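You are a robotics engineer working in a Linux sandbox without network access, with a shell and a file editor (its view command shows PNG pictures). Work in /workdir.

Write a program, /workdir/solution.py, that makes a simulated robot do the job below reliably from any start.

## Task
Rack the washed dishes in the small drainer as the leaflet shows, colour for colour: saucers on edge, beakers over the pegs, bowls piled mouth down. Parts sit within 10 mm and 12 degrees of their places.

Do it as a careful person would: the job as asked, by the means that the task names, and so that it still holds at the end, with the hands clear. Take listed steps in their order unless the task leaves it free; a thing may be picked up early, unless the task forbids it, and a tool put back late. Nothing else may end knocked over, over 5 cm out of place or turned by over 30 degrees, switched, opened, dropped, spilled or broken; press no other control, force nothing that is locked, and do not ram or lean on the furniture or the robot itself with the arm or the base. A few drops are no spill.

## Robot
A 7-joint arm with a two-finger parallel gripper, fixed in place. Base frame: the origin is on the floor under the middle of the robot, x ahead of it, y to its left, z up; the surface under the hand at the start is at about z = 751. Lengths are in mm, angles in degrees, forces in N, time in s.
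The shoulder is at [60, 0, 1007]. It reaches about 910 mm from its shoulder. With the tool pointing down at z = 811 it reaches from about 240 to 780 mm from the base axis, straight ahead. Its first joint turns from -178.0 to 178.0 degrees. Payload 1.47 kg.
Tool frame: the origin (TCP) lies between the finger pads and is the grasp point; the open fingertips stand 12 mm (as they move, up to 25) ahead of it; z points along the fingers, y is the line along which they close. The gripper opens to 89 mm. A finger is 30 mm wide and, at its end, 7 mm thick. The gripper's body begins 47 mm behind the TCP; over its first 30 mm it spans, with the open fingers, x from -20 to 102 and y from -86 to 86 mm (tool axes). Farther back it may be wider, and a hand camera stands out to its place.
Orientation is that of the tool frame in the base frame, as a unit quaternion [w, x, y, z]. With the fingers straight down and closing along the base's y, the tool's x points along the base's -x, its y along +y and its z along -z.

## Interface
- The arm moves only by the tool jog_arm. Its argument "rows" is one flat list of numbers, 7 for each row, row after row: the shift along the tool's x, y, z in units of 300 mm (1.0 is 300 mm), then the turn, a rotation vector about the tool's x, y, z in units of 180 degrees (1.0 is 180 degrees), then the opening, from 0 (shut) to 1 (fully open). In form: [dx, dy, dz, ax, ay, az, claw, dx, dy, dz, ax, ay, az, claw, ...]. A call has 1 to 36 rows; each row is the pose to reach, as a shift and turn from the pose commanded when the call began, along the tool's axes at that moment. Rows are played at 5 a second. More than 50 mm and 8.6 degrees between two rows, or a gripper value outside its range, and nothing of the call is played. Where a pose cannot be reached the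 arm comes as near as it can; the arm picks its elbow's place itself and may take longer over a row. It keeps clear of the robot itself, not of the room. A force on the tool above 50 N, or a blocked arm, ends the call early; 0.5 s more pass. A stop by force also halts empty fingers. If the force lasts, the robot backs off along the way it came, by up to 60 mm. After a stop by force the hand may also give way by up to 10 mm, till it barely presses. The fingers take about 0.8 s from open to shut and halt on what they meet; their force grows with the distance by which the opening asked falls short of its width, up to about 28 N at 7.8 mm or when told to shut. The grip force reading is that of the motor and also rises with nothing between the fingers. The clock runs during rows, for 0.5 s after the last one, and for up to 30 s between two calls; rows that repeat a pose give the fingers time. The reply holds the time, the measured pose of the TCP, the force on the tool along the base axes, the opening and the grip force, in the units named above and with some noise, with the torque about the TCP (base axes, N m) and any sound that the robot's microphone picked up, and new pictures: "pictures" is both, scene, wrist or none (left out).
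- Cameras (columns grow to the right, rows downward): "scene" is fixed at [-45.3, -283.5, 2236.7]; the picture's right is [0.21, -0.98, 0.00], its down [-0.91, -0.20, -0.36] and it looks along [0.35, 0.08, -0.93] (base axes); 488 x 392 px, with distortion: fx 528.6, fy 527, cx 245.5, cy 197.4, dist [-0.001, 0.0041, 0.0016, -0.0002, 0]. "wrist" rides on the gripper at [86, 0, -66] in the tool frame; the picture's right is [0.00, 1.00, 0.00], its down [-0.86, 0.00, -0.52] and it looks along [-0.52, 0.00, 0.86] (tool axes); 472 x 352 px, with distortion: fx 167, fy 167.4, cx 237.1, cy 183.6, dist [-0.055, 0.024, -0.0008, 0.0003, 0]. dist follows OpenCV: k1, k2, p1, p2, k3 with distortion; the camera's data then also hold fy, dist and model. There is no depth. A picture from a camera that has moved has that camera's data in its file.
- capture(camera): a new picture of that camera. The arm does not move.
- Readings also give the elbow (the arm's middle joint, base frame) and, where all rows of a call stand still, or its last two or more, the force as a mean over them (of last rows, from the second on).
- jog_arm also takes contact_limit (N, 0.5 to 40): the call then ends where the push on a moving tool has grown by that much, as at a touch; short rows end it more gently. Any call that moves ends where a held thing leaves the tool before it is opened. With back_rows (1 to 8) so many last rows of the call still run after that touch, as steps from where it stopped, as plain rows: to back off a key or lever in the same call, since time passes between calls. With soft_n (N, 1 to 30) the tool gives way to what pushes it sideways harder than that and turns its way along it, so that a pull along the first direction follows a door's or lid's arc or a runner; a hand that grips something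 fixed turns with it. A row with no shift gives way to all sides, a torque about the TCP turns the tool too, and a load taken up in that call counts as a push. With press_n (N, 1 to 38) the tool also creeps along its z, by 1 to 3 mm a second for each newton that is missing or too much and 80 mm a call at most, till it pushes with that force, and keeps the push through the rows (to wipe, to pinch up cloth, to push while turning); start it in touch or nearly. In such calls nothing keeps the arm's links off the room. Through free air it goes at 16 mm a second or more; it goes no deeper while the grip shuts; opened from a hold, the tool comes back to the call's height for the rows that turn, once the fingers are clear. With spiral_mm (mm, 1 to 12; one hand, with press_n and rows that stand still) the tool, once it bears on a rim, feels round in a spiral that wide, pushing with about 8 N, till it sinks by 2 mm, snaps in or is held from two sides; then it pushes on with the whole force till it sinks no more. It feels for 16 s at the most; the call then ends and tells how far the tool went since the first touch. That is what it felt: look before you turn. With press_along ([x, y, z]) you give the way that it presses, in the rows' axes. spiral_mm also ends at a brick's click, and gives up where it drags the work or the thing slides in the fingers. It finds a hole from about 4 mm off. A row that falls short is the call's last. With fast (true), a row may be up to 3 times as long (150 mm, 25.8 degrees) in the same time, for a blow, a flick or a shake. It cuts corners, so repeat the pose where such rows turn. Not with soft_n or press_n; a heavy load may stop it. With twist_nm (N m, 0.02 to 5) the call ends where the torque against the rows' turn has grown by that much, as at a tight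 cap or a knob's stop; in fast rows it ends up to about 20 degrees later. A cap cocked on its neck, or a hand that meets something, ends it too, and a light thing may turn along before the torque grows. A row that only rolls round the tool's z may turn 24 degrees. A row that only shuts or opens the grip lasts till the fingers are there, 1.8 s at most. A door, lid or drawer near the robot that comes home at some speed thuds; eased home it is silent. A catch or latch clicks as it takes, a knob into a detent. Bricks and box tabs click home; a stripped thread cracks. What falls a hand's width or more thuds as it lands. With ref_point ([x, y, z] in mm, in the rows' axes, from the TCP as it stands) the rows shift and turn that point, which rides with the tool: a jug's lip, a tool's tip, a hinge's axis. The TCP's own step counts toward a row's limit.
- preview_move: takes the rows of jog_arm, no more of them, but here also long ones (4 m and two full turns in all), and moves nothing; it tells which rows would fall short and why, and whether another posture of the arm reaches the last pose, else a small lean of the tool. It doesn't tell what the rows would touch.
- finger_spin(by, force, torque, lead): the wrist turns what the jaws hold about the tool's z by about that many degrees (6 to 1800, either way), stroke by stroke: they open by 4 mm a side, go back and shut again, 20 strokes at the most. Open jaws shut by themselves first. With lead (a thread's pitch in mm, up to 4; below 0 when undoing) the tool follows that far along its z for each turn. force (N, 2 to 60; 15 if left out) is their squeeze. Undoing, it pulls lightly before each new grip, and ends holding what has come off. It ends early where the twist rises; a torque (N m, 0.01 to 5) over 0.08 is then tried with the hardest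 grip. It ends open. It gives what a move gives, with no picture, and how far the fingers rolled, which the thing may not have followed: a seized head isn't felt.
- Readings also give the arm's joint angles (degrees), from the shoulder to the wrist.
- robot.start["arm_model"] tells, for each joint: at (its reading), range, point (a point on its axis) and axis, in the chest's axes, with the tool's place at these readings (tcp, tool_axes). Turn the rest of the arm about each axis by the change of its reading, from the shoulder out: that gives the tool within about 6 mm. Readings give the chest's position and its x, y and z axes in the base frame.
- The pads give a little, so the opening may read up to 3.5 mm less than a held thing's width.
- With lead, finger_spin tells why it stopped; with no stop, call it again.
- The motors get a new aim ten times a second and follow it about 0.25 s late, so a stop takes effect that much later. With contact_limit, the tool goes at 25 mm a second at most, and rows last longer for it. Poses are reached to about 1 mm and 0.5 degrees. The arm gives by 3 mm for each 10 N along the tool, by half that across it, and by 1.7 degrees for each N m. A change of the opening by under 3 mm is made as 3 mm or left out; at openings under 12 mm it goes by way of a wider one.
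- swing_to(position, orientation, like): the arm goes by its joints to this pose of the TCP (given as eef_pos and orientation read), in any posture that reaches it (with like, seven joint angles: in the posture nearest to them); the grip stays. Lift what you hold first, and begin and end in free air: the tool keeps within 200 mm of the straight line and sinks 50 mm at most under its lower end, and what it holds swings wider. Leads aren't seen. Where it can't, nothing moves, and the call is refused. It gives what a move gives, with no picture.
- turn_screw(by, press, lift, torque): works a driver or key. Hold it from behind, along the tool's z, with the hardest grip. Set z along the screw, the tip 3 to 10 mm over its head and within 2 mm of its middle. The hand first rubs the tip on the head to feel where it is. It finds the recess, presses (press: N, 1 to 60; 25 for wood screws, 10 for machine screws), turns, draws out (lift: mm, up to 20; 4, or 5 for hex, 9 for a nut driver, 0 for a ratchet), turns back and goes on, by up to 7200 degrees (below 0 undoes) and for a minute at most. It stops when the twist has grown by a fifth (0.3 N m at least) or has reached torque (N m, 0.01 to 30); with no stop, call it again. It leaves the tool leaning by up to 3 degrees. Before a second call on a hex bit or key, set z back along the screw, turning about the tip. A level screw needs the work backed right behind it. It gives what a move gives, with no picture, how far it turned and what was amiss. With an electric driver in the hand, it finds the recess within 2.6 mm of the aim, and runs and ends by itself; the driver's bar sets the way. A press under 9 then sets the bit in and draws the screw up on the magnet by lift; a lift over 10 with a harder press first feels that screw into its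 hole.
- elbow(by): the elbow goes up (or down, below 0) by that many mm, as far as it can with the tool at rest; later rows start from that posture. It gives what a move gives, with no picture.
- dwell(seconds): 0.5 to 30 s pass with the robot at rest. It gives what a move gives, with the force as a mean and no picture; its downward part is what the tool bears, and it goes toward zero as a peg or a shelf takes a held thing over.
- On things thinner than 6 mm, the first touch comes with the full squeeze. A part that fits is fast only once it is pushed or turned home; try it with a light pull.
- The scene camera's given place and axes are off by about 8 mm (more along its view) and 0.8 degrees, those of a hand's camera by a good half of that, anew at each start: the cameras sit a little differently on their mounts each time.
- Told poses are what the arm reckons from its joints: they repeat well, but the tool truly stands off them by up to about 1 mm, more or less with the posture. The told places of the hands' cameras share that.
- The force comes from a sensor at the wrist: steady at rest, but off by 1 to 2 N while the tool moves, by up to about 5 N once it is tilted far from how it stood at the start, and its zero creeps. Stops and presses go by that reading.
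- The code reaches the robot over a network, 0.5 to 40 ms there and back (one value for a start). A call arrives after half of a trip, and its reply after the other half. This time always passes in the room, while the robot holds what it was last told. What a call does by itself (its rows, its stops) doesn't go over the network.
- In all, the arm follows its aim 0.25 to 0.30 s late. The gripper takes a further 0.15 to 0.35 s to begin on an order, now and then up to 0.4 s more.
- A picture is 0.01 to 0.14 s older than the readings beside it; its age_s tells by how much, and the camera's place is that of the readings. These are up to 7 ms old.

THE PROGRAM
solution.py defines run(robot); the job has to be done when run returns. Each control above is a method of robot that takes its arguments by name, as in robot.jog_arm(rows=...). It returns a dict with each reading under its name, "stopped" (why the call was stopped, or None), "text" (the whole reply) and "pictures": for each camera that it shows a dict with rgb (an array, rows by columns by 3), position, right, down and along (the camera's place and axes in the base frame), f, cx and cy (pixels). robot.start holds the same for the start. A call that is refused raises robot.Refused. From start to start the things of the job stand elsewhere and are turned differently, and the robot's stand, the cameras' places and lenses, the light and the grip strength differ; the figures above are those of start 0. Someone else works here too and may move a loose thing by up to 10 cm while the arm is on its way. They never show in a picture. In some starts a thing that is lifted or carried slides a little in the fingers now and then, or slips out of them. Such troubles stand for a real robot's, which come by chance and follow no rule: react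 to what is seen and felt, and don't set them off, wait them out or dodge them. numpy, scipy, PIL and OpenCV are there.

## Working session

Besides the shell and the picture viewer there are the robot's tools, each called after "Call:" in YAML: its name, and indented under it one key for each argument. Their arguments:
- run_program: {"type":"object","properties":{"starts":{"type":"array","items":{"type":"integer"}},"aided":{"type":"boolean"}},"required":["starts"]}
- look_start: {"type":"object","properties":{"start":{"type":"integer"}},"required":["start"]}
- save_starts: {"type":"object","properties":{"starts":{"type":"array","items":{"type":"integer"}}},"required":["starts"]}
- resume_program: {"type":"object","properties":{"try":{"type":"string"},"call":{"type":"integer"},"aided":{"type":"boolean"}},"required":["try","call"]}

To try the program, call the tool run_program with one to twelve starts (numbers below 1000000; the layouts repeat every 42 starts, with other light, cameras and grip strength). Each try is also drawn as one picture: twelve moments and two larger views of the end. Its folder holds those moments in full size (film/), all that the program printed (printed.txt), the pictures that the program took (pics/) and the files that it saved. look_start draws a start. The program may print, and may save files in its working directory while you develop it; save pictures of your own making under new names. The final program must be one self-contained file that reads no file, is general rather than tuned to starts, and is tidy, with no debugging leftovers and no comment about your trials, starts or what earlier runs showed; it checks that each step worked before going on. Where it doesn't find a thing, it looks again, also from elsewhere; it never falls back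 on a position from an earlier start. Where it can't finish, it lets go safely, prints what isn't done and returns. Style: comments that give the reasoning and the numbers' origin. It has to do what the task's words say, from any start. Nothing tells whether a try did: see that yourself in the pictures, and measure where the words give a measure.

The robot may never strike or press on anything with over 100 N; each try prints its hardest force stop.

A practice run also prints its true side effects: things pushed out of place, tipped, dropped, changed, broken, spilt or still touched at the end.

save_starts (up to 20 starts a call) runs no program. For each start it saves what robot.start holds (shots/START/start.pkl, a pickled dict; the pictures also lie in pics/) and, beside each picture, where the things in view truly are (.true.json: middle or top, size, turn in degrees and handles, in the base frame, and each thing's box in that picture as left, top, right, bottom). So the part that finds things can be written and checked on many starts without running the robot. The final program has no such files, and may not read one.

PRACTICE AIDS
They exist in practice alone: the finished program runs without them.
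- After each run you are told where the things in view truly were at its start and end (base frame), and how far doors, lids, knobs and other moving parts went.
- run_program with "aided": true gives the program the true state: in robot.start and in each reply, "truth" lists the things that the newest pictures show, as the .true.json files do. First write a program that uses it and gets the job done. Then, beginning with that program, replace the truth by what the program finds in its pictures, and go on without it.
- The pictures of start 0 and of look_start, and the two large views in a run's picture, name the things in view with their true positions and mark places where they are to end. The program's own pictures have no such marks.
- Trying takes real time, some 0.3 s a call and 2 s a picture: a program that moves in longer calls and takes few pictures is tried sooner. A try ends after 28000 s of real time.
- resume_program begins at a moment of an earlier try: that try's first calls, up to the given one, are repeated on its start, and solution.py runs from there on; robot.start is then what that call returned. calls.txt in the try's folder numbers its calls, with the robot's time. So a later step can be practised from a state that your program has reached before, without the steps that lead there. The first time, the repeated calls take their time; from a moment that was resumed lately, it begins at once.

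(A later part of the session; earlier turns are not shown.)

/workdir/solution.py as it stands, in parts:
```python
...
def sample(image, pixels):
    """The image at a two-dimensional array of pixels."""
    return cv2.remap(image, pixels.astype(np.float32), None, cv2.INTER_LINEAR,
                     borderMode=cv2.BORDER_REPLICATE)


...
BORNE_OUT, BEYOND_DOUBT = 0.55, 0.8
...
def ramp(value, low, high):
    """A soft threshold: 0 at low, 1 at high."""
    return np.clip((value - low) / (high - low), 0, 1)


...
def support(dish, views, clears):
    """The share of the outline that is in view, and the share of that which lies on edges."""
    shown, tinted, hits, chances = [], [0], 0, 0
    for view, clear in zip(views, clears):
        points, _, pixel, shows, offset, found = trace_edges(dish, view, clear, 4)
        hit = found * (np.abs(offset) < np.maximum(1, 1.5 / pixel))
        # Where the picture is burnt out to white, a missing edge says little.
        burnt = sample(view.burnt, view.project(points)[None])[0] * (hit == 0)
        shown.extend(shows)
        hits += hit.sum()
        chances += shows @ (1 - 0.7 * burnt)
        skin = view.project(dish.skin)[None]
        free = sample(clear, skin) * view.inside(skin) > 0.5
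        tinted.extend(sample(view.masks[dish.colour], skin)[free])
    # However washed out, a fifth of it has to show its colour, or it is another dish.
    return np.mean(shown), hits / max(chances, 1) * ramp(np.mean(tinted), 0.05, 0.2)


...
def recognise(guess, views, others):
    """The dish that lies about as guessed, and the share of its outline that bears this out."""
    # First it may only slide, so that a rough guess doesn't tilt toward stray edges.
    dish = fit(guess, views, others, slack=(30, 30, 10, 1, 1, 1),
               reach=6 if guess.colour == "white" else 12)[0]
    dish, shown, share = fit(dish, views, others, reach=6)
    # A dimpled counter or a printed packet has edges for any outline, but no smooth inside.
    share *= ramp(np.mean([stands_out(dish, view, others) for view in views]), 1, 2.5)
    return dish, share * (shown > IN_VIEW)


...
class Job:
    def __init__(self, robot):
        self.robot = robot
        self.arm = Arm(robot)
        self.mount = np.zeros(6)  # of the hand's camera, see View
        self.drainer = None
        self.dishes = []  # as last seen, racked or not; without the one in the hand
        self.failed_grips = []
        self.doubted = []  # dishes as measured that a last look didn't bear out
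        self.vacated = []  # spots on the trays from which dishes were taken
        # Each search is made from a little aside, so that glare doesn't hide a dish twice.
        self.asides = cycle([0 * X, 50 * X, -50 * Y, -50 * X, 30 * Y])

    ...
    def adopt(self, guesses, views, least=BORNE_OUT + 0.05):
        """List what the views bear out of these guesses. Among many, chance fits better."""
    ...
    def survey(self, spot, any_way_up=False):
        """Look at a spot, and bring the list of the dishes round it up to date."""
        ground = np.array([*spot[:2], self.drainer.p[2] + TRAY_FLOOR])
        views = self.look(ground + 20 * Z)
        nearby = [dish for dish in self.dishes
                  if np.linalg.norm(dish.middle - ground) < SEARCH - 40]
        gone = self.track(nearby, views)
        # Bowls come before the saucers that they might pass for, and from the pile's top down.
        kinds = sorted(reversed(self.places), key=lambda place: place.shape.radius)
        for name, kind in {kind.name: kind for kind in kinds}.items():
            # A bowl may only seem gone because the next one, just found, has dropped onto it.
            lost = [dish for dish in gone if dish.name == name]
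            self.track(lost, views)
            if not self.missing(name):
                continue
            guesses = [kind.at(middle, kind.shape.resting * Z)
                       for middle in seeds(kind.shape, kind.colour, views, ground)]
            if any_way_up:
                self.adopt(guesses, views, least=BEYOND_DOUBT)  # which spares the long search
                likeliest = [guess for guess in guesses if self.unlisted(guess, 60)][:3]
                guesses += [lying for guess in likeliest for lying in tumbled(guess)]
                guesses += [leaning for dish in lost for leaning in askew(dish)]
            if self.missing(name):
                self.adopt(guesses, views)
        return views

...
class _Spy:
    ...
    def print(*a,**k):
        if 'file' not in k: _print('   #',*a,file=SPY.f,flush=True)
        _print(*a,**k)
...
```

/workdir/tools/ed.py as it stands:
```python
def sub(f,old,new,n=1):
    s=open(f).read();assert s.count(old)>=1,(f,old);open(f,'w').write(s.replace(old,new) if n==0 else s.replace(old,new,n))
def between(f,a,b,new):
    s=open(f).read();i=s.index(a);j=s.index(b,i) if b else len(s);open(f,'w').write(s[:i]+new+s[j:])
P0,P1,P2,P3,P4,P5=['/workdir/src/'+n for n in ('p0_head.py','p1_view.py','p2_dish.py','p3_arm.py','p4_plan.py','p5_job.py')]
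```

View /workdir/v/top.png

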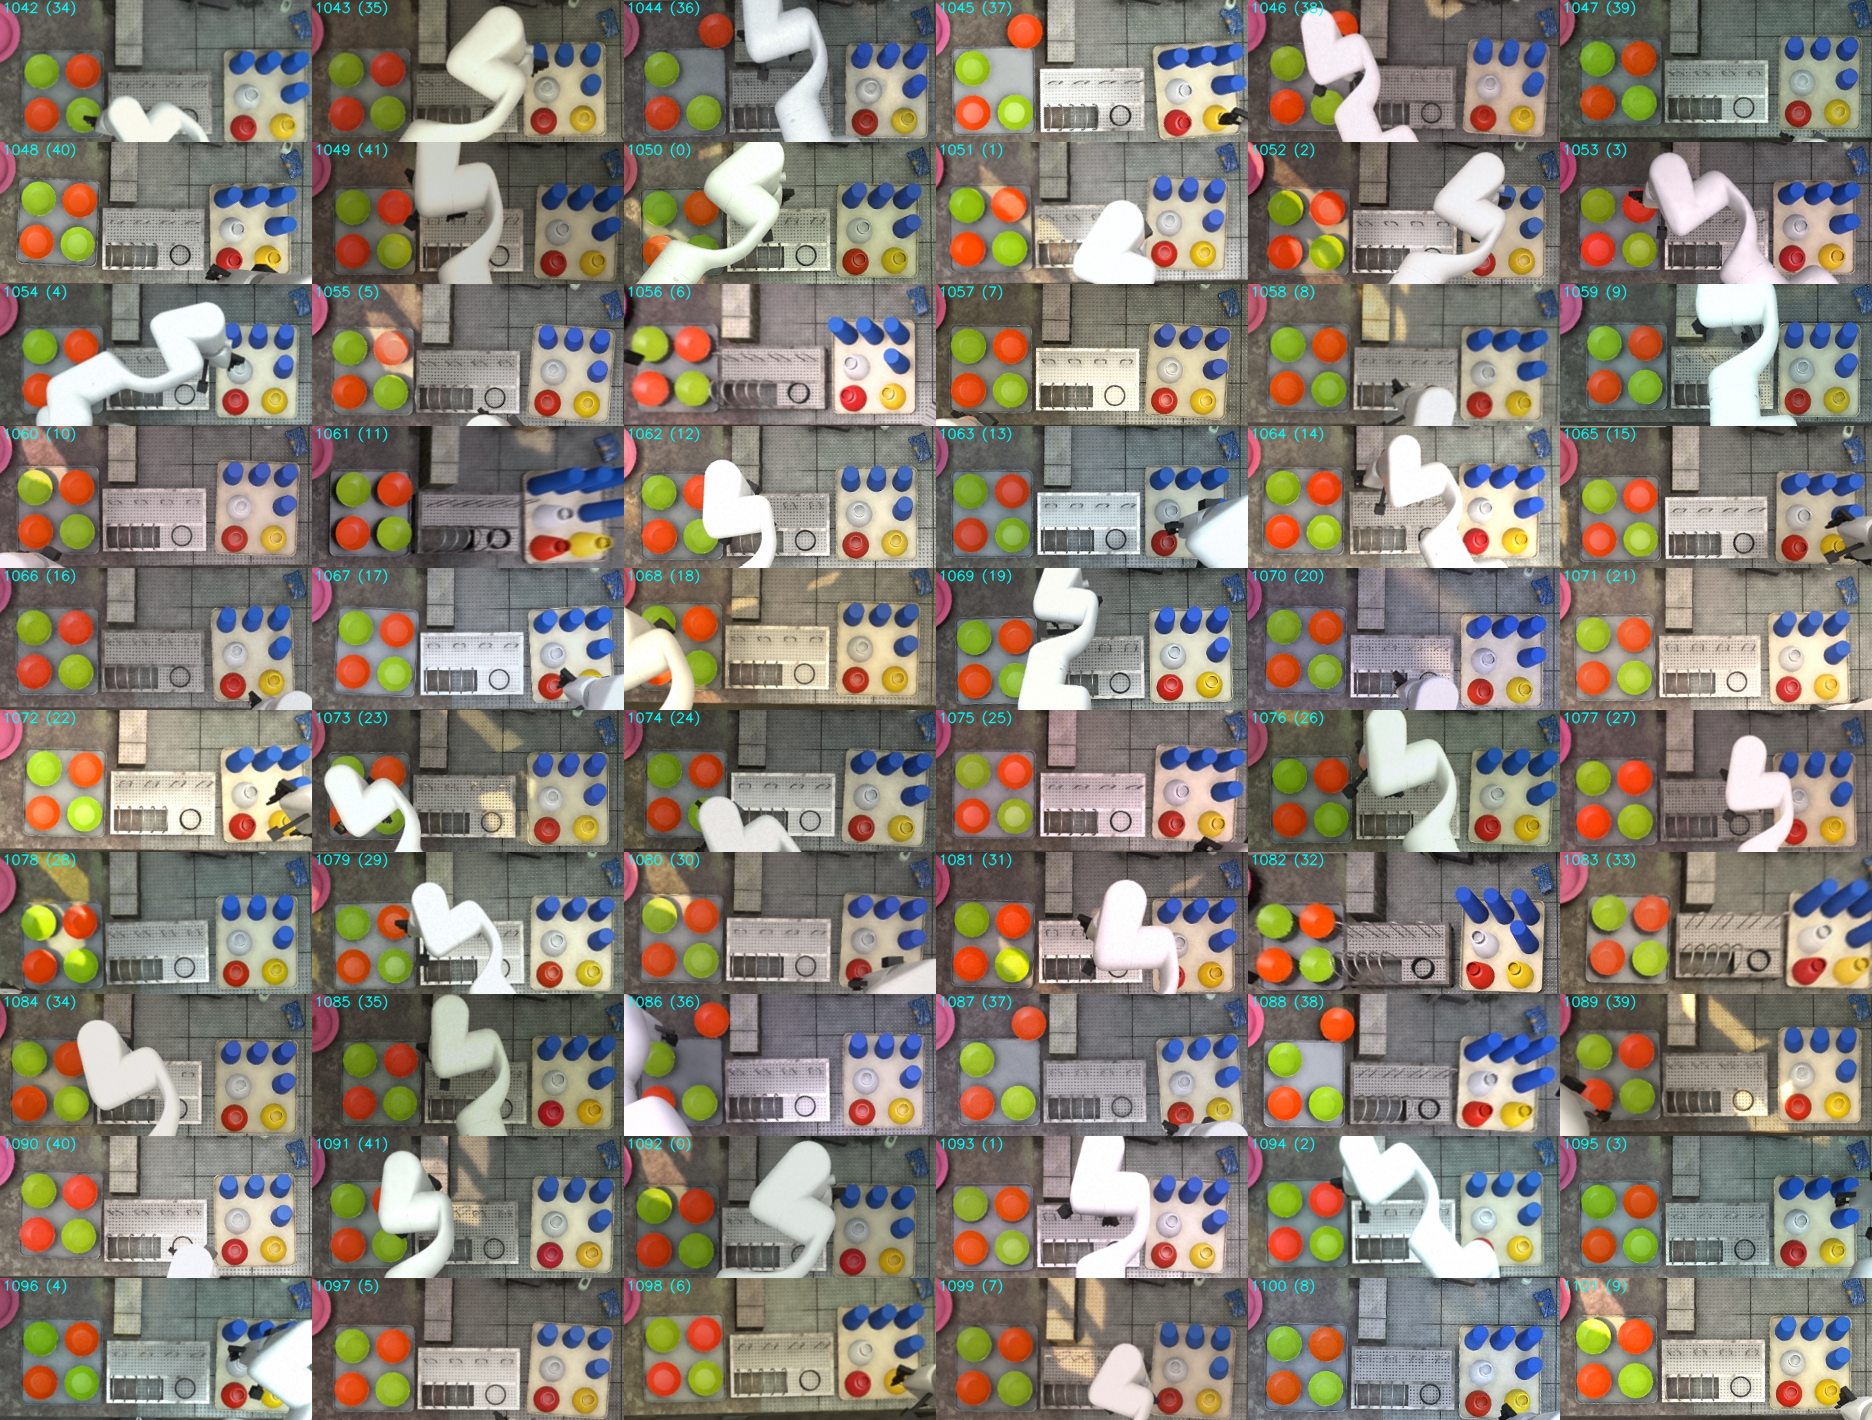

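```bash
cd /workdir && cat src/p*.py tools/spy.py > solution.py && python -c "import ast;ast.parse(open('solution.py').read())"
```

```text
(no output)
```

Call:
run_program:
  starts: [1055,1078,1081,1089,1005,1050,1052,1070]
  aided: true

```text
start 1055: the program ran to its end; ended at 423 s after 286 calls; force stops 0; side effects: none; picture: runs/037_start1055/film.png
truly, at the start (base frame, mm): small steel drainer middle [398.0, 311.0, 804.0], turned -42.0 degrees; orange saucer middle [76.0, 552.0, 776.0], turned -42.0 degrees; green saucer middle [180.0, 458.0, 776.0], turned -2.0 degrees; orange saucer middle [279.0, 567.0, 776.0], turned 38.0 degrees; green saucer middle [176.0, 661.0, 776.0], turned 78.0 degrees; blue beaker middle [697.0, 241.0, 803.0], turned -46.0 degrees; blue beaker middle [758.0, 177.0, 803.0], turned -21.0 degrees; blue beaker middle [819.0, 113.0, 803.0], turned 4.0 degrees; blue beaker middle [746.0, 45.0, 803.0], turned 29.0 degrees; white dip bowl middle [637.0, 145.0, 787.0], turned -46.0 degrees; red dip bowl middle [552.0, 81.0, 787.0], turned -46.0 degrees; yellow dip bowl middle [649.0, -12.0, 787.0], turned -46.0 degrees; cream tray middle [678.0, 101.0, 766.0], turned -46.0 degrees
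truly, at the end (base frame, mm): small steel drainer middle [398.0, 311.0, 804.0], turned -42.0 degrees; orange saucer middle [315.0, 309.0, 828.0], turned -133.0 degrees; green saucer middle [286.0, 335.0, 828.0], turned -130.0 degrees; orange saucer middle [259.0, 360.0, 827.0], turned 42.0 degrees; green saucer middle [343.0, 284.0, 828.0], turned 47.0 degrees; blue beaker middle [340.0, 440.0, 823.0], turned 44.0 degrees; blue beaker middle [403.0, 383.0, 823.0], turned 105.0 degrees; blue beaker middle [531.0, 266.0, 823.0], turned 18.0 degrees; blue beaker middle [468.0, 325.0, 823.0], turned 44.0 degrees; white dip bowl middle [429.0, 209.0, 807.0], turned -30.0 degrees; red dip bowl middle [430.0, 210.0, 820.0], turned -31.0 degrees; yellow dip bowl middle [429.0, 209.0, 833.0], turned -17.0 degrees; grey tray middle [178.0, 560.0, 766.0], turned -42.0 degrees; cream tray middle [678.0, 101.0, 766.0], turned -46.0 degrees
All dishes are racked.

start 1078: the program ran to its end; ended at 474 s after 326 calls; force stops 0; side effects: none; picture: runs/037_start1078/film.png
truly, at the start (base frame, mm): small steel drainer middle [336.0, 396.0, 789.0], turned -40.0 degrees; orange saucer middle [3.0, 621.0, 761.0], turned -40.0 degrees; green saucer middle [111.0, 532.0, 761.0], turned 0.0 degrees; orange saucer middle [205.0, 646.0, 761.0], turned 40.0 degrees; green saucer middle [97.0, 735.0, 761.0], turned 80.0 degrees; blue beaker middle [622.0, 342.0, 787.0], turned -41.0 degrees; blue beaker middle [688.0, 284.0, 787.0], turned -16.0 degrees; blue beaker middle [755.0, 227.0, 787.0], turned 9.0 degrees; blue beaker middle [690.0, 151.0, 787.0], turned 34.0 degrees; white dip bowl middle [571.0, 240.0, 771.0], turned -41.0 degrees; red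 dip bowl middle [493.0, 167.0, 771.0], turned -41.0 degrees; yellow dip bowl middle [598.0, 85.0, 771.0], turned -41.0 degrees; grey tray middle [104.0, 633.0, 751.0], turned -40.0 degrees
truly, at the end (base frame, mm): small steel drainer middle [336.0, 396.0, 789.0], turned -40.0 degrees; orange saucer middle [252.0, 390.0, 812.0], turned -130.0 degrees; green saucer middle [223.0, 413.0, 812.0], turned -124.0 degrees; orange saucer middle [194.0, 438.0, 812.0], turned 46.0 degrees; green saucer middle [282.0, 365.0, 812.0], turned 50.0 degrees; blue beaker middle [272.0, 522.0, 807.0], turned 64.0 degrees; blue beaker middle [338.0, 466.0, 807.0], turned 104.0 degrees; blue beaker middle [471.0, 357.0, 807.0], turned 24.0 degrees; blue beaker middle [404.0, 412.0, 807.0], turned 34.0 degrees; white dip bowl middle [372.0, 296.0, 791.0], turned -26.0 degrees; red dip bowl middle [373.0, 296.0, 804.0], turned -10.0 degrees; yellow dip bowl middle [372.0, 296.0, 817.0], turned -10.0 degrees; grey tray middle [104.0, 633.0, 751.0], turned -40.0 degrees; cream tray middle [617.0, 201.0, 751.0], turned -41.0 degrees
Setback: the orange saucer doesn't show where it was
Setback: the fingers met something on their way to the orange saucer
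All dishes are racked.

start 1081: the program ran to its end; ended at 417 s after 280 calls; force stops 0; side effects: none; picture: runs/037_start1081/film.png
truly, at the start (base frame, mm): small steel drainer middle [454.0, 288.0, 804.0], turned -58.0 degrees; orange saucer middle [205.0, 610.0, 776.0], turned -60.0 degrees; green saucer middle [275.0, 489.0, 776.0], turned -20.0 degrees; orange saucer middle [403.0, 564.0, 776.0], turned 20.0 degrees; green saucer middle [333.0, 684.0, 776.0], turned 60.0 degrees; blue beaker middle [707.0, 135.0, 803.0], turned -58.0 degrees; blue beaker middle [754.0, 60.0, 803.0], turned -33.0 degrees; blue beaker middle [801.0, -14.0, 803.0], turned -8.0 degrees; blue beaker middle [716.0, -67.0, 803.0], turned 17.0 degrees; white dip bowl middle [629.0, 53.0, 787.0], turned -58.0 degrees; red dip bowl middle [533.0, 7.0, 787.0], turned -58.0 degrees; yellow dip bowl middle [609.0, -104.0, 787.0], turned -58.0 degrees
truly, at the end (base frame, mm): small steel drainer middle [454.0, 288.0, 804.0], turned -58.0 degrees; orange saucer middle [373.0, 309.0, 828.0], turned -147.0 degrees; green saucer middle [353.0, 341.0, 828.0], turned -146.0 degrees; orange saucer middle [332.0, 373.0, 828.0], turned 29.0 degrees; green saucer middle [392.0, 276.0, 828.0], turned 31.0 degrees; blue beaker middle [431.0, 427.0, 823.0], turned 32.0 degrees; blue beaker middle [478.0, 354.0, 823.0], turned 88.0 degrees; blue beaker middle [570.0, 209.0, 823.0], turned -23.0 degrees; blue beaker middle [523.0, 282.0, 823.0], turned 16.0 degrees; white dip bowl middle [457.0, 181.0, 807.0], turned -26.0 degrees; red dip bowl middle [457.0, 181.0, 820.0], turned -26.0 degrees; yellow dip bowl middle [457.0, 182.0, 833.0], turned -28.0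 degrees; grey tray middle [304.0, 587.0, 766.0], turned -60.0 degrees; cream tray middle [661.0, 2.0, 766.0], turned -58.0 degrees
All dishes are racked.

start 1089: the program ran to its end; ended at 435 s after 302 calls; force stops 0; side effects: none; picture: runs/037_start1089/film.png
truly, at the start (base frame, mm): small steel drainer middle [434.0, 211.0, 789.0], turned -54.0 degrees; orange saucer middle [168.0, 512.0, 761.0], turned -54.0 degrees; green saucer middle [250.0, 398.0, 761.0], turned -14.0 degrees; orange saucer middle [370.0, 485.0, 761.0], turned 26.0 degrees; green saucer middle [288.0, 598.0, 761.0], turned 66.0 degrees; blue beaker middle [704.0, 81.0, 787.0], turned -55.0 degrees; blue beaker middle [755.0, 9.0, 787.0], turned -30.0 degrees; blue beaker middle [806.0, -62.0, 787.0], turned -5.0 degrees; blue beaker middle [724.0, -120.0, 787.0], turned 20.0 degrees; white dip bowl middle [630.0, -5.0, 771.0], turned -55.0 degrees; red dip bowl middle [537.0, -57.0, 771.0], turned -55.0 degrees; yellow dip bowl middle [619.0, -163.0, 771.0], turned -55.0 degrees; grey tray middle [269.0, 498.0, 751.0], turned -54.0 degrees
truly, at the end (base frame, mm): small steel drainer middle [434.0, 211.0, 789.0], turned -54.0 degrees; orange saucer middle [352.0, 225.0, 812.0], turned -143.0 degrees; green saucer middle [329.0, 256.0, 813.0], turned -142.0 degrees; orange saucer middle [307.0, 287.0, 813.0], turned 35.0 degrees; green saucer middle [374.0, 194.0, 812.0], turned 36.0 degrees; blue beaker middle [402.0, 347.0, 807.0], turned 35.0 degrees; blue beaker middle [454.0, 278.0, 807.0], turned 15.0 degrees; blue beaker middle [556.0, 139.0, 807.0], turned 10.0 degrees; blue beaker middle [504.0, 209.0, 807.0], turned 35.0 degrees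; white dip bowl middle [445.0, 105.0, 791.0], turned -39.0 degrees; red dip bowl middle [444.0, 105.0, 804.0], turned -24.0 degrees; yellow dip bowl middle [444.0, 104.0, 817.0], turned -24.0 degrees; grey tray middle [269.0, 498.0, 751.0], turned -54.0 degrees; cream tray middle [665.0, -54.0, 751.0], turned -55.0 degrees
Setback: the green saucer doesn't show where it was
All dishes are racked.

start 1005: the program ran to its end; ended at 450 s after 306 calls; force stops 0; side effects: none; picture: runs/037_start1005/film.png
truly, at the start (base frame, mm): small steel drainer middle [434.0, 211.0, 802.0], turned -54.0 degrees; orange saucer middle [168.0, 512.0, 774.0], turned -54.0 degrees; green saucer middle [250.0, 398.0, 774.0], turned -14.0 degrees; orange saucer middle [370.0, 485.0, 774.0], turned 26.0 degrees; green saucer middle [288.0, 598.0, 774.0], turned 66.0 degrees; blue beaker middle [704.0, 81.0, 800.0], turned -55.0 degrees; blue beaker middle [755.0, 9.0, 800.0], turned -30.0 degrees; blue beaker middle [806.0, -62.0, 800.0], turned -5.0 degrees; blue beaker middle [724.0, -120.0, 800.0], turned 20.0 degrees; white dip bowl middle [630.0, -5.0, 784.0], turned -55.0 degrees; red dip bowl middle [537.0, -57.0, 784.0], turned -55.0 degrees; yellow dip bowl middle [619.0, -163.0, 784.0], turned -55.0 degrees; grey tray middle [269.0, 498.0, 763.0], turned -54.0 degrees
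truly, at the end (base frame, mm): small steel drainer middle [434.0, 211.0, 802.0], turned -54.0 degrees; orange saucer middle [352.0, 225.0, 825.0], turned -143.0 degrees; green saucer middle [329.0, 256.0, 825.0], turned -141.0 degrees; orange saucer middle [307.0, 286.0, 825.0], turned 32.0 degrees; green saucer middle [374.0, 195.0, 825.0], turned 35.0 degrees; blue beaker middle [404.0, 347.0, 820.0], turned 35.0 degrees; blue beaker middle [455.0, 278.0, 820.0], turned 91.0 degrees; blue beaker middle [555.0, 139.0, 820.0], turned 7.0 degrees; blue beaker middle [504.0, 208.0, 820.0], turned 36.0 degrees; white dip bowl middle [444.0, 105.0, 804.0], turned -39.0 degrees; red dip bowl middle [443.0, 105.0, 817.0], turned -40.0 degrees; yellow dip bowl middle [443.0, 104.0, 830.0], turned -24.0 degrees; grey tray middle [269.0, 498.0, 763.0], turned -54.0 degrees; cream tray middle [665.0, -54.0, 763.0], turned -55.0 degrees
Setback: the red bowl doesn't show where it was
All dishes are racked.

start 1050: the program ran to its end; ended at 425 s after 284 calls; force stops 0; side effects: none; picture: runs/037_start1050/film.png
truly, at the start (base frame, mm): small steel drainer middle [364.0, -154.0, 800.0], turned -101.0 degrees; orange saucer middle [402.0, 247.0, 772.0], turned -101.0 degrees; green saucer middle [375.0, 109.0, 772.0], turned -61.0 degrees; orange saucer middle [520.0, 81.0, 772.0], turned -21.0 degrees; green saucer middle [547.0, 218.0, 772.0], turned 19.0 degrees; blue beaker middle [456.0, -431.0, 798.0], turned -102.0 degrees; blue beaker middle [437.0, -517.0, 798.0], turned -77.0 degrees; blue beaker middle [419.0, -603.0, 798.0], turned -52.0 degrees; blue beaker middle [321.0, -582.0, 798.0], turned -27.0 degrees; white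 dip bowl middle [343.0, -435.0, 782.0], turned -102.0 degrees; red dip bowl middle [242.0, -400.0, 782.0], turned -102.0 degrees; yellow dip bowl middle [219.0, -533.0, 782.0], turned -102.0 degrees; grey tray middle [461.0, 164.0, 762.0], turned -101.0 degrees
truly, at the end (base frame, mm): small steel drainer middle [364.0, -154.0, 800.0], turned -101.0 degrees; orange saucer middle [318.0, -83.0, 823.0], turned 170.0 degrees; green saucer middle [326.0, -46.0, 823.0], turned -11.0 degrees; orange saucer middle [332.0, -9.0, 823.0], turned -13.0 degrees; green saucer middle [311.0, -121.0, 823.0], turned -12.0 degrees; blue beaker middle [443.0, -37.0, 818.0], turned -13.0 degrees; blue beaker middle [426.0, -121.0, 818.0], turned -32.0 degrees; blue beaker middle [395.0, -291.0, 818.0], turned -22.0 degrees; blue beaker middle [410.0, -206.0, 818.0], turned -12.0 degrees; white dip bowl middle [293.0, -233.0, 802.0], turned -88.0 degrees; red dip bowl middle [293.0, -234.0, 815.0], turned -88.0 degrees; yellow dip bowl middle [292.0, -232.0, 828.0], turned -72.0 degrees; grey tray middle [461.0, 164.0, 762.0], turned -101.0 degrees; cream tray middle [330.0, -494.0, 762.0], turned -102.0 degrees
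All dishes are racked.

start 1052: the program ran to its end; ended at 423 s after 282 calls; force stops 0; side effects: none; picture: runs/037_start1052/film.png
truly, at the start (base frame, mm): small steel drainer middle [411.0, -26.0, 793.0], turned -90.0 degrees; orange saucer middle [370.0, 374.0, 765.0], turned -90.0 degrees; green saucer middle [371.0, 234.0, 765.0], turned -50.0 degrees; orange saucer middle [519.0, 235.0, 765.0], turned -10.0 degrees; green saucer middle [518.0, 375.0, 765.0], turned 30.0 degrees; blue beaker middle [563.0, -272.0, 792.0], turned -90.0 degrees; blue beaker middle [564.0, -360.0, 792.0], turned -65.0 degrees; blue beaker middle [564.0, -448.0, 792.0], turned -40.0 degrees; blue beaker middle [464.0, -448.0, 792.0], turned -15.0 degrees; white dip bowl middle [453.0, -300.0, 776.0], turned -90.0 degrees; red dip bowl middle [347.0, -289.0, 776.0], turned -90.0 degrees; yellow dip bowl middle [354.0, -423.0, 776.0], turned -90.0 degrees; cream tray middle [454.0, -360.0, 755.0], turned -90.0 degrees; blue scouring sponge middle [681.0, -513.0, 758.0]; small white bowl middle [839.0, -456.0, 924.0], turned 11.0 degrees; green plate middle [888.0, -330.0, 904.0], turned 3.0 degrees
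truly, at the end (base frame, mm): small steel drainer middle [411.0, -26.0, 793.0], turned -90.0 degrees; orange saucer middle [353.0, 34.0, 817.0], turned -178.0 degrees; green saucer middle [353.0, 72.0, 816.0], turned -176.0 degrees; orange saucer middle [352.0, 110.0, 816.0], turned -4.0 degrees; green saucer middle [354.0, -4.0, 817.0], turned -1.0 degrees; blue beaker middle [466.0, 104.0, 812.0], turned 15.0 degrees; blue beaker middle [467.0, 18.0, 812.0], turned 70.0 degrees; blue beaker middle [468.0, -154.0, 812.0], turned 96.0 degrees; blue beaker middle [467.0, -68.0, 812.0], turned -14.0 degrees; white dip bowl middle [358.0, -118.0, 796.0], turned -73.0 degrees; red dip bowl middle [357.0, -118.0, 809.0], turned -75.0 degrees; yellow dip bowl middle [358.0, -118.0, 822.0], turned -59.0 degrees; grey tray middle [444.0, 305.0, 755.0], turned -90.0 degrees; cream tray middle [454.0, -360.0, 755.0], turned -90.0 degrees
All dishes are racked.

start 1070: the program ran to its end; ended at 430 s after 290 calls; force stops 0; side effects: none; picture: runs/037_start1070/film.png
truly, at the start (base frame, mm): small steel drainer middle [347.0, 357.0, 794.0], turned -40.0 degrees; orange saucer middle [29.0, 602.0, 766.0], turned -41.0 degrees; green saucer middle [135.0, 510.0, 766.0], turned -1.0 degrees; orange saucer middle [232.0, 623.0, 766.0], turned 39.0 degrees; green saucer middle [126.0, 714.0, 766.0], turned 79.0 degrees; blue beaker middle [628.0, 293.0, 793.0], turned -40.0 degrees; blue beaker middle [696.0, 236.0, 793.0], turned -15.0 degrees; blue beaker middle [763.0, 180.0, 793.0], turned 10.0 degrees; blue beaker middle [699.0, 103.0, 793.0], turned 35.0 degrees; white dip bowl middle [579.0, 191.0, 777.0], turned -40.0 degrees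; red dip bowl middle [502.0, 117.0, 777.0], turned -40.0 degrees; yellow dip bowl middle [608.0, 36.0, 777.0], turned -40.0 degrees
truly, at the end (base frame, mm): small steel drainer middle [347.0, 357.0, 794.0], turned -40.0 degrees; orange saucer middle [264.0, 351.0, 818.0], turned -131.0 degrees; green saucer middle [234.0, 376.0, 818.0], turned -129.0 degrees; orange saucer middle [205.0, 400.0, 818.0], turned 47.0 degrees; green saucer middle [293.0, 327.0, 818.0], turned 49.0 degrees; blue beaker middle [283.0, 482.0, 813.0], turned 50.0 degrees; blue beaker middle [350.0, 427.0, 813.0], turned 105.0 degrees; blue beaker middle [482.0, 317.0, 813.0], turned 25.0 degrees; blue beaker middle [415.0, 373.0, 813.0], turned 34.0 degrees; white dip bowl middle [382.0, 257.0, 797.0], turned -9.0 degrees; red dip bowl middle [382.0, 256.0, 810.0], turned -10.0 degrees; yellow dip bowl middle [382.0, 257.0, 823.0], turned -10.0 degrees; grey tray middle [130.0, 612.0, 756.0], turned -41.0 degrees; cream tray middle [625.0, 152.0, 756.0], turned -40.0 degrees
All dishes are racked.
```

```bash
cd /workdir/tools; python rep.py 037 | cut -c1-150; grep -B4 "met something" ../runs/037_start1078/trace.txt | cut -c1-150; grep "found" ../runs/037_start1055/trace.txt | head -4 | cut -c1-100; grep "found white" ../runs/037_start10*/trace.txt | awk '{print $1,$NF}' | tr '\n' ' '
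```

```text
037_start1052 1/0 1/0 1/0 1/0 1/0 2/0 1/0 3/3 3/2 3/3 3/2 | elbow 1150 swings 4 noway 0 t 423.4
     265 . hover [ 1.  -1.8  0. ] 0.86 0.8
037_start1081 1/0 1/0 1/0 0/0 1/0 1/0 0/0 4/2 4/2 4/1 4/1 | elbow 1099 swings 2 noway 0 t 417.0
037_start1089 2/0 0/0 1/0 1/0 1/0 1/0 0/0 4/1 4/1 3/2 3/2 | elbow 1122 swings 5 noway 0 t 435.4
     265 # Setback: the green saucer doesn't show where it was
     270 . found green saucer ([-393.4, 32.4, -8.3], [0.01, -0.01, 1.0]) 1.0
037_start1050 0/0 1/0 0/0 1/0 1/0 1/0 2/0 3/2 4/1 4/2 3/3 | elbow 1158 swings 6 noway 0 t 425.1
037_start1055 1/0 2/0 2/0 1/0 0/0 2/0 0/0 4/4 4/2 3/2 4/1 | elbow 1120 swings 8 noway 0 t 422.8
037_start1070 2/0 0/0 1/0 1/0 1/0 0/0 1/0 4/2 4/1 3/2 4/2 | elbow 1113 swings 11 noway 0 t 429.7
     202 . hover [ 1.9 -0.7  0. ] 0.88 0.96
     225 . hover [2.  0.2 0. ] 0.88 0.96
037_start1078 0/0 1/0 1/0 0/0 0/0 1/0 0/0 3/2 3/3 4/1 3/2 | elbow 1068 swings 7 noway 0 t 473.6
     242 # Setback: the orange saucer doesn't show where it was
     247 . found orange saucer ([-315.8, -50.0, -7.3], [0.01, -0.01, 1.0]) 0.95
     264 # Setback: the fingers met something on their way to the orange saucer
037_start1005 1/0 1/0 2/0 1/0 1/0 2/0 2/0 3/3 4/2 3/2 4/1 | elbow 1127 swings 9 noway 0 t 449.5
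     150 # Setback: the red bowl doesn't show where it was
     156 . found red bowl ([303.3, -23.2, 4.1], [0.0, 0.0, -1.0]) 0.97
262 capture wrist
   . hover [ 0.9 -0.1  0. ] 0.86 0.89
263 jog_a 3 t 379.4 [16.0, 513.5, 782.7] F [-0.1, 0.5, -0.6] gap 14.0 0.0 J [88, 23, 17, 128, -89, 42, 45] stopped in row 3: TOUCH
264 jog_a 3 t 380.5 [1.7, 500.2, 802.6] F [-0.1, 0.5, -1.4] gap 14.0 0.0 J [88, 18, 19, 130, -84, 43, 43] 
   # Setback: the fingers met something on their way to the orange saucer
   . found green saucer ([-259.6, -38.5, -6.1], [-0.0, 0.0, 1.0]) 0.95
   . found green saucer ([-399.0, 108.7, -6.1], [0.01, 0.0, 1.0]) 0.95
   . found orange saucer ([-399.6, -38.8, -6.3], [0.01, -0.01, 1.0]) 1.0
   . found orange saucer ([-259.9, 108.8, -6.2], [-0.02, 0.02, 1.0]) 0.98
../runs/037_start1005/trace.txt: 0.95 ../runs/037_start1050/trace.txt: 0.87 ../runs/037_start1052/trace.txt: 0.88 ../runs/037_start1055/trace.txt: 0.9 ../runs/037_start1070/trace.txt: 0.85 ../runs/037_start1078/trace.txt: 0.88 ../runs/037_start1081/trace.txt: 0.86 ../runs/037_start1089/trace.txt: 0.79 
```

```bash
cd /workdir/tools && python - <<'EOF'
from ed import *
sub(P2,"A dimpled counter or a printed packet has","A dimpled counter or a scouring pad has")
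sub(P2,"    shown, tinted, hits, chances = [], [0], 0, 0\n","    shown, tinted, hits, chances = [], [], 0, 0\n")
sub(P2,'''    return np.mean(shown), hits / max(chances, 1) * ramp(np.mean(tinted), 0.05, 0.2)
''','''    own_colour = ramp(sum(tinted) / max(len(tinted), 1), 0.05, 0.2)
    return np.mean(shown), own_colour * hits / max(chances, 1)
''')
sub(P5,'''                self.adopt(guesses, views, least=BEYOND_DOUBT)  # which spares the long search
''','''                self.adopt(guesses, views, least=BEYOND_DOUBT)  # that spares the long search
''')
sub(P5,'''        self.doubted = []  # dishes as measured that a last look didn't bear out
''','''        self.doubted = []  # measured dishes that the look before the grip didn't bear out
''')
EOF
cd .. && cat src/p*.py > solution.py && cp solution.py v/final_candidate2.py && awk 'length>100' solution.py; python -m pyflakes solution.py 2>&1 | head; python -c "import solution" ; rm -rf __pycache__; grep -n -i -E "open\(|pickle|truth|debug|trial|start [0-9]|run [0-9]|sleep" solution.py; diff <(cat v/src_027/p*.py) solution.py | grep '^>' | cut -c3- | head -90; ls runs/027_start30; python -c "
import random;random.seed(20270104);L=random.sample(range(42),24);print([42*random.randrange(100,23000)+l for l in L]);print(L)"
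```

```text
python3.13: No module named pyflakes
# The big rack behind its ring half, triangulated likewise: its front, the top of its load, and
# how far that load may stick out (a pan's handle does by 60). The leaflet stands beside it.
RACK_FRONT, RACK_TOP, RACK_OVERHANG, LEAFLET_FRONT = 300, 250, 65, 345
# Of a true outline 0.7 or more lies on edges, of a chance fit 0.5 at the most. Only laid round
# another dish of much the same hue does it get to 0.7 as well.
BORNE_OUT, BEYOND_DOUBT = 0.55, 0.8
FAINT = 0.05  # a smaller step in tone from one pixel to the next may be grain
WASHED = 0.7  # what an edge counts for without the dish's colour: it may be something else's
        to_edges = np.ones((7, 7))  # an edge itself is rough for 3 pixels either side
        self.masks["white"] *= cv2.dilate(self.plain, to_edges)
        self.glazed = cv2.dilate(np.float32(self.rough < GRAIN), to_edges)
    what that edge counts for, 0 if none was found.
    washed = np.zeros(len(points), bool)
        if reach <= 4:
            # Sun and gloss can wash the colour out of half a dish. Close to the outline,
            # the edge of anything smooth will do there.
            washed = (np.max(change * gate, axis=1) < FAINT) & ~on_foot
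            gate[washed] = (sample(view.glazed, lines)[:, :-8] * (1 - own[:, 8:]))[washed]
    found = shows & peaks[each, best] & (strength[each, best + 1] > FAINT)
    return points, across, pixel, shows, offset * found, found * np.where(washed, WASHED, 1)
    shown, tinted, hits, chances = [], [], 0, 0
        hit = found * (np.abs(offset) < np.maximum(1, 1.5 / pixel))
        burnt = sample(view.burnt, view.project(points)[None])[0] * (hit == 0)
        skin = view.project(dish.skin)[None]
        free = sample(clear, skin) * view.inside(skin) > 0.5
        tinted.extend(sample(view.masks[dish.colour], skin)[free])
    # However washed out, a fifth of it has to show its colour, or it is another dish.
    own_colour = ramp(sum(tinted) / max(len(tinted), 1), 0.05, 0.2)
    return np.mean(shown), own_colour * hits / max(chances, 1)
    dish = fit(guess, views, others, slack=(30, 30, 10, 1, 1, 1),
               reach=6 if guess.colour == "white" else 12)[0]
    # A dimpled counter or a scouring pad has edges for any outline, but no smooth inside.
    share *= ramp(np.mean([stands_out(dish, view, others) for view in views]), 1, 2.5)
    def leeway(self, points):
        """How well the points keep before or above big rack and leaflet: 0 touches, 1 is ample."""
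        x, y, z = self.drainer.into(points).T
        leeway = np.where(x > 0, (RACK_FRONT - y) / RACK_OVERHANG, (LEAFLET_FRONT - y) / 18)
        return leeway[z < RACK_TOP].min(initial=np.inf)
            if all(self.headroom(swept) > 40 and self.room(swept) > 18 and self.leeway(swept) > 0.9
    joint, and ample leeway at the back.
        comfort = min(room / 8, spare / 15, obstacles.leeway(pose.out(hand)))
        self.doubted = []  # measured dishes that the look before the grip didn't bear out
    def overlaps(self, dish):
        """Whether a listed dish of another shape fills that space; only like shapes nest."""
        return any(other.shape is not dish.shape and np.linalg.norm(other.middle - dish.middle) < 30
                   for other in self.dishes)

        """A dish that is flat on a tray or the counter within a measurement's error stands so."""
        heights = self.drainer.p[2] + dish.shape.height / 2 + np.array([TRAY_FLOOR, -PLATE_HEIGHT])
        height = heights[np.argmin(np.abs(heights - dish.middle[2]))]
                    and (share > BEYOND_DOUBT or not self.overlaps(dish))
        # Bowls come before the saucers that they might pass for, and from the pile's top down.
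        kinds = sorted(reversed(self.places), key=lambda place: place.shape.radius)
        for name, kind in {kind.name: kind for kind in kinds}.items():
                self.adopt(guesses, views, least=BEYOND_DOUBT)  # that spares the long search
            if not any(dish.near(doubted, 3, 5) for doubted in self.doubted):
                self.doubted.append(dish)
                raise Setback(f"the {dish.name} doesn't show where it was")
            seen = dish  # measured in the same place again since: it is this picture that is poor
calls.txt
film
film.png
pics
printed.txt
solution.py
[907456, 165683, 273660, 723547, 526618, 607571, 901723, 44631, 728600, 303162, 957902, 758149, 145399, 47979, 778472, 657407, 737675, 929918, 693417, 682268, 845830, 834204, 838516, 855782]
[4, 35, 30, 13, 22, 41, 25, 27, 26, 6, 8, 7, 37, 15, 2, 23, 29, 38, 39, 20, 34, 0, 28, 32]
```

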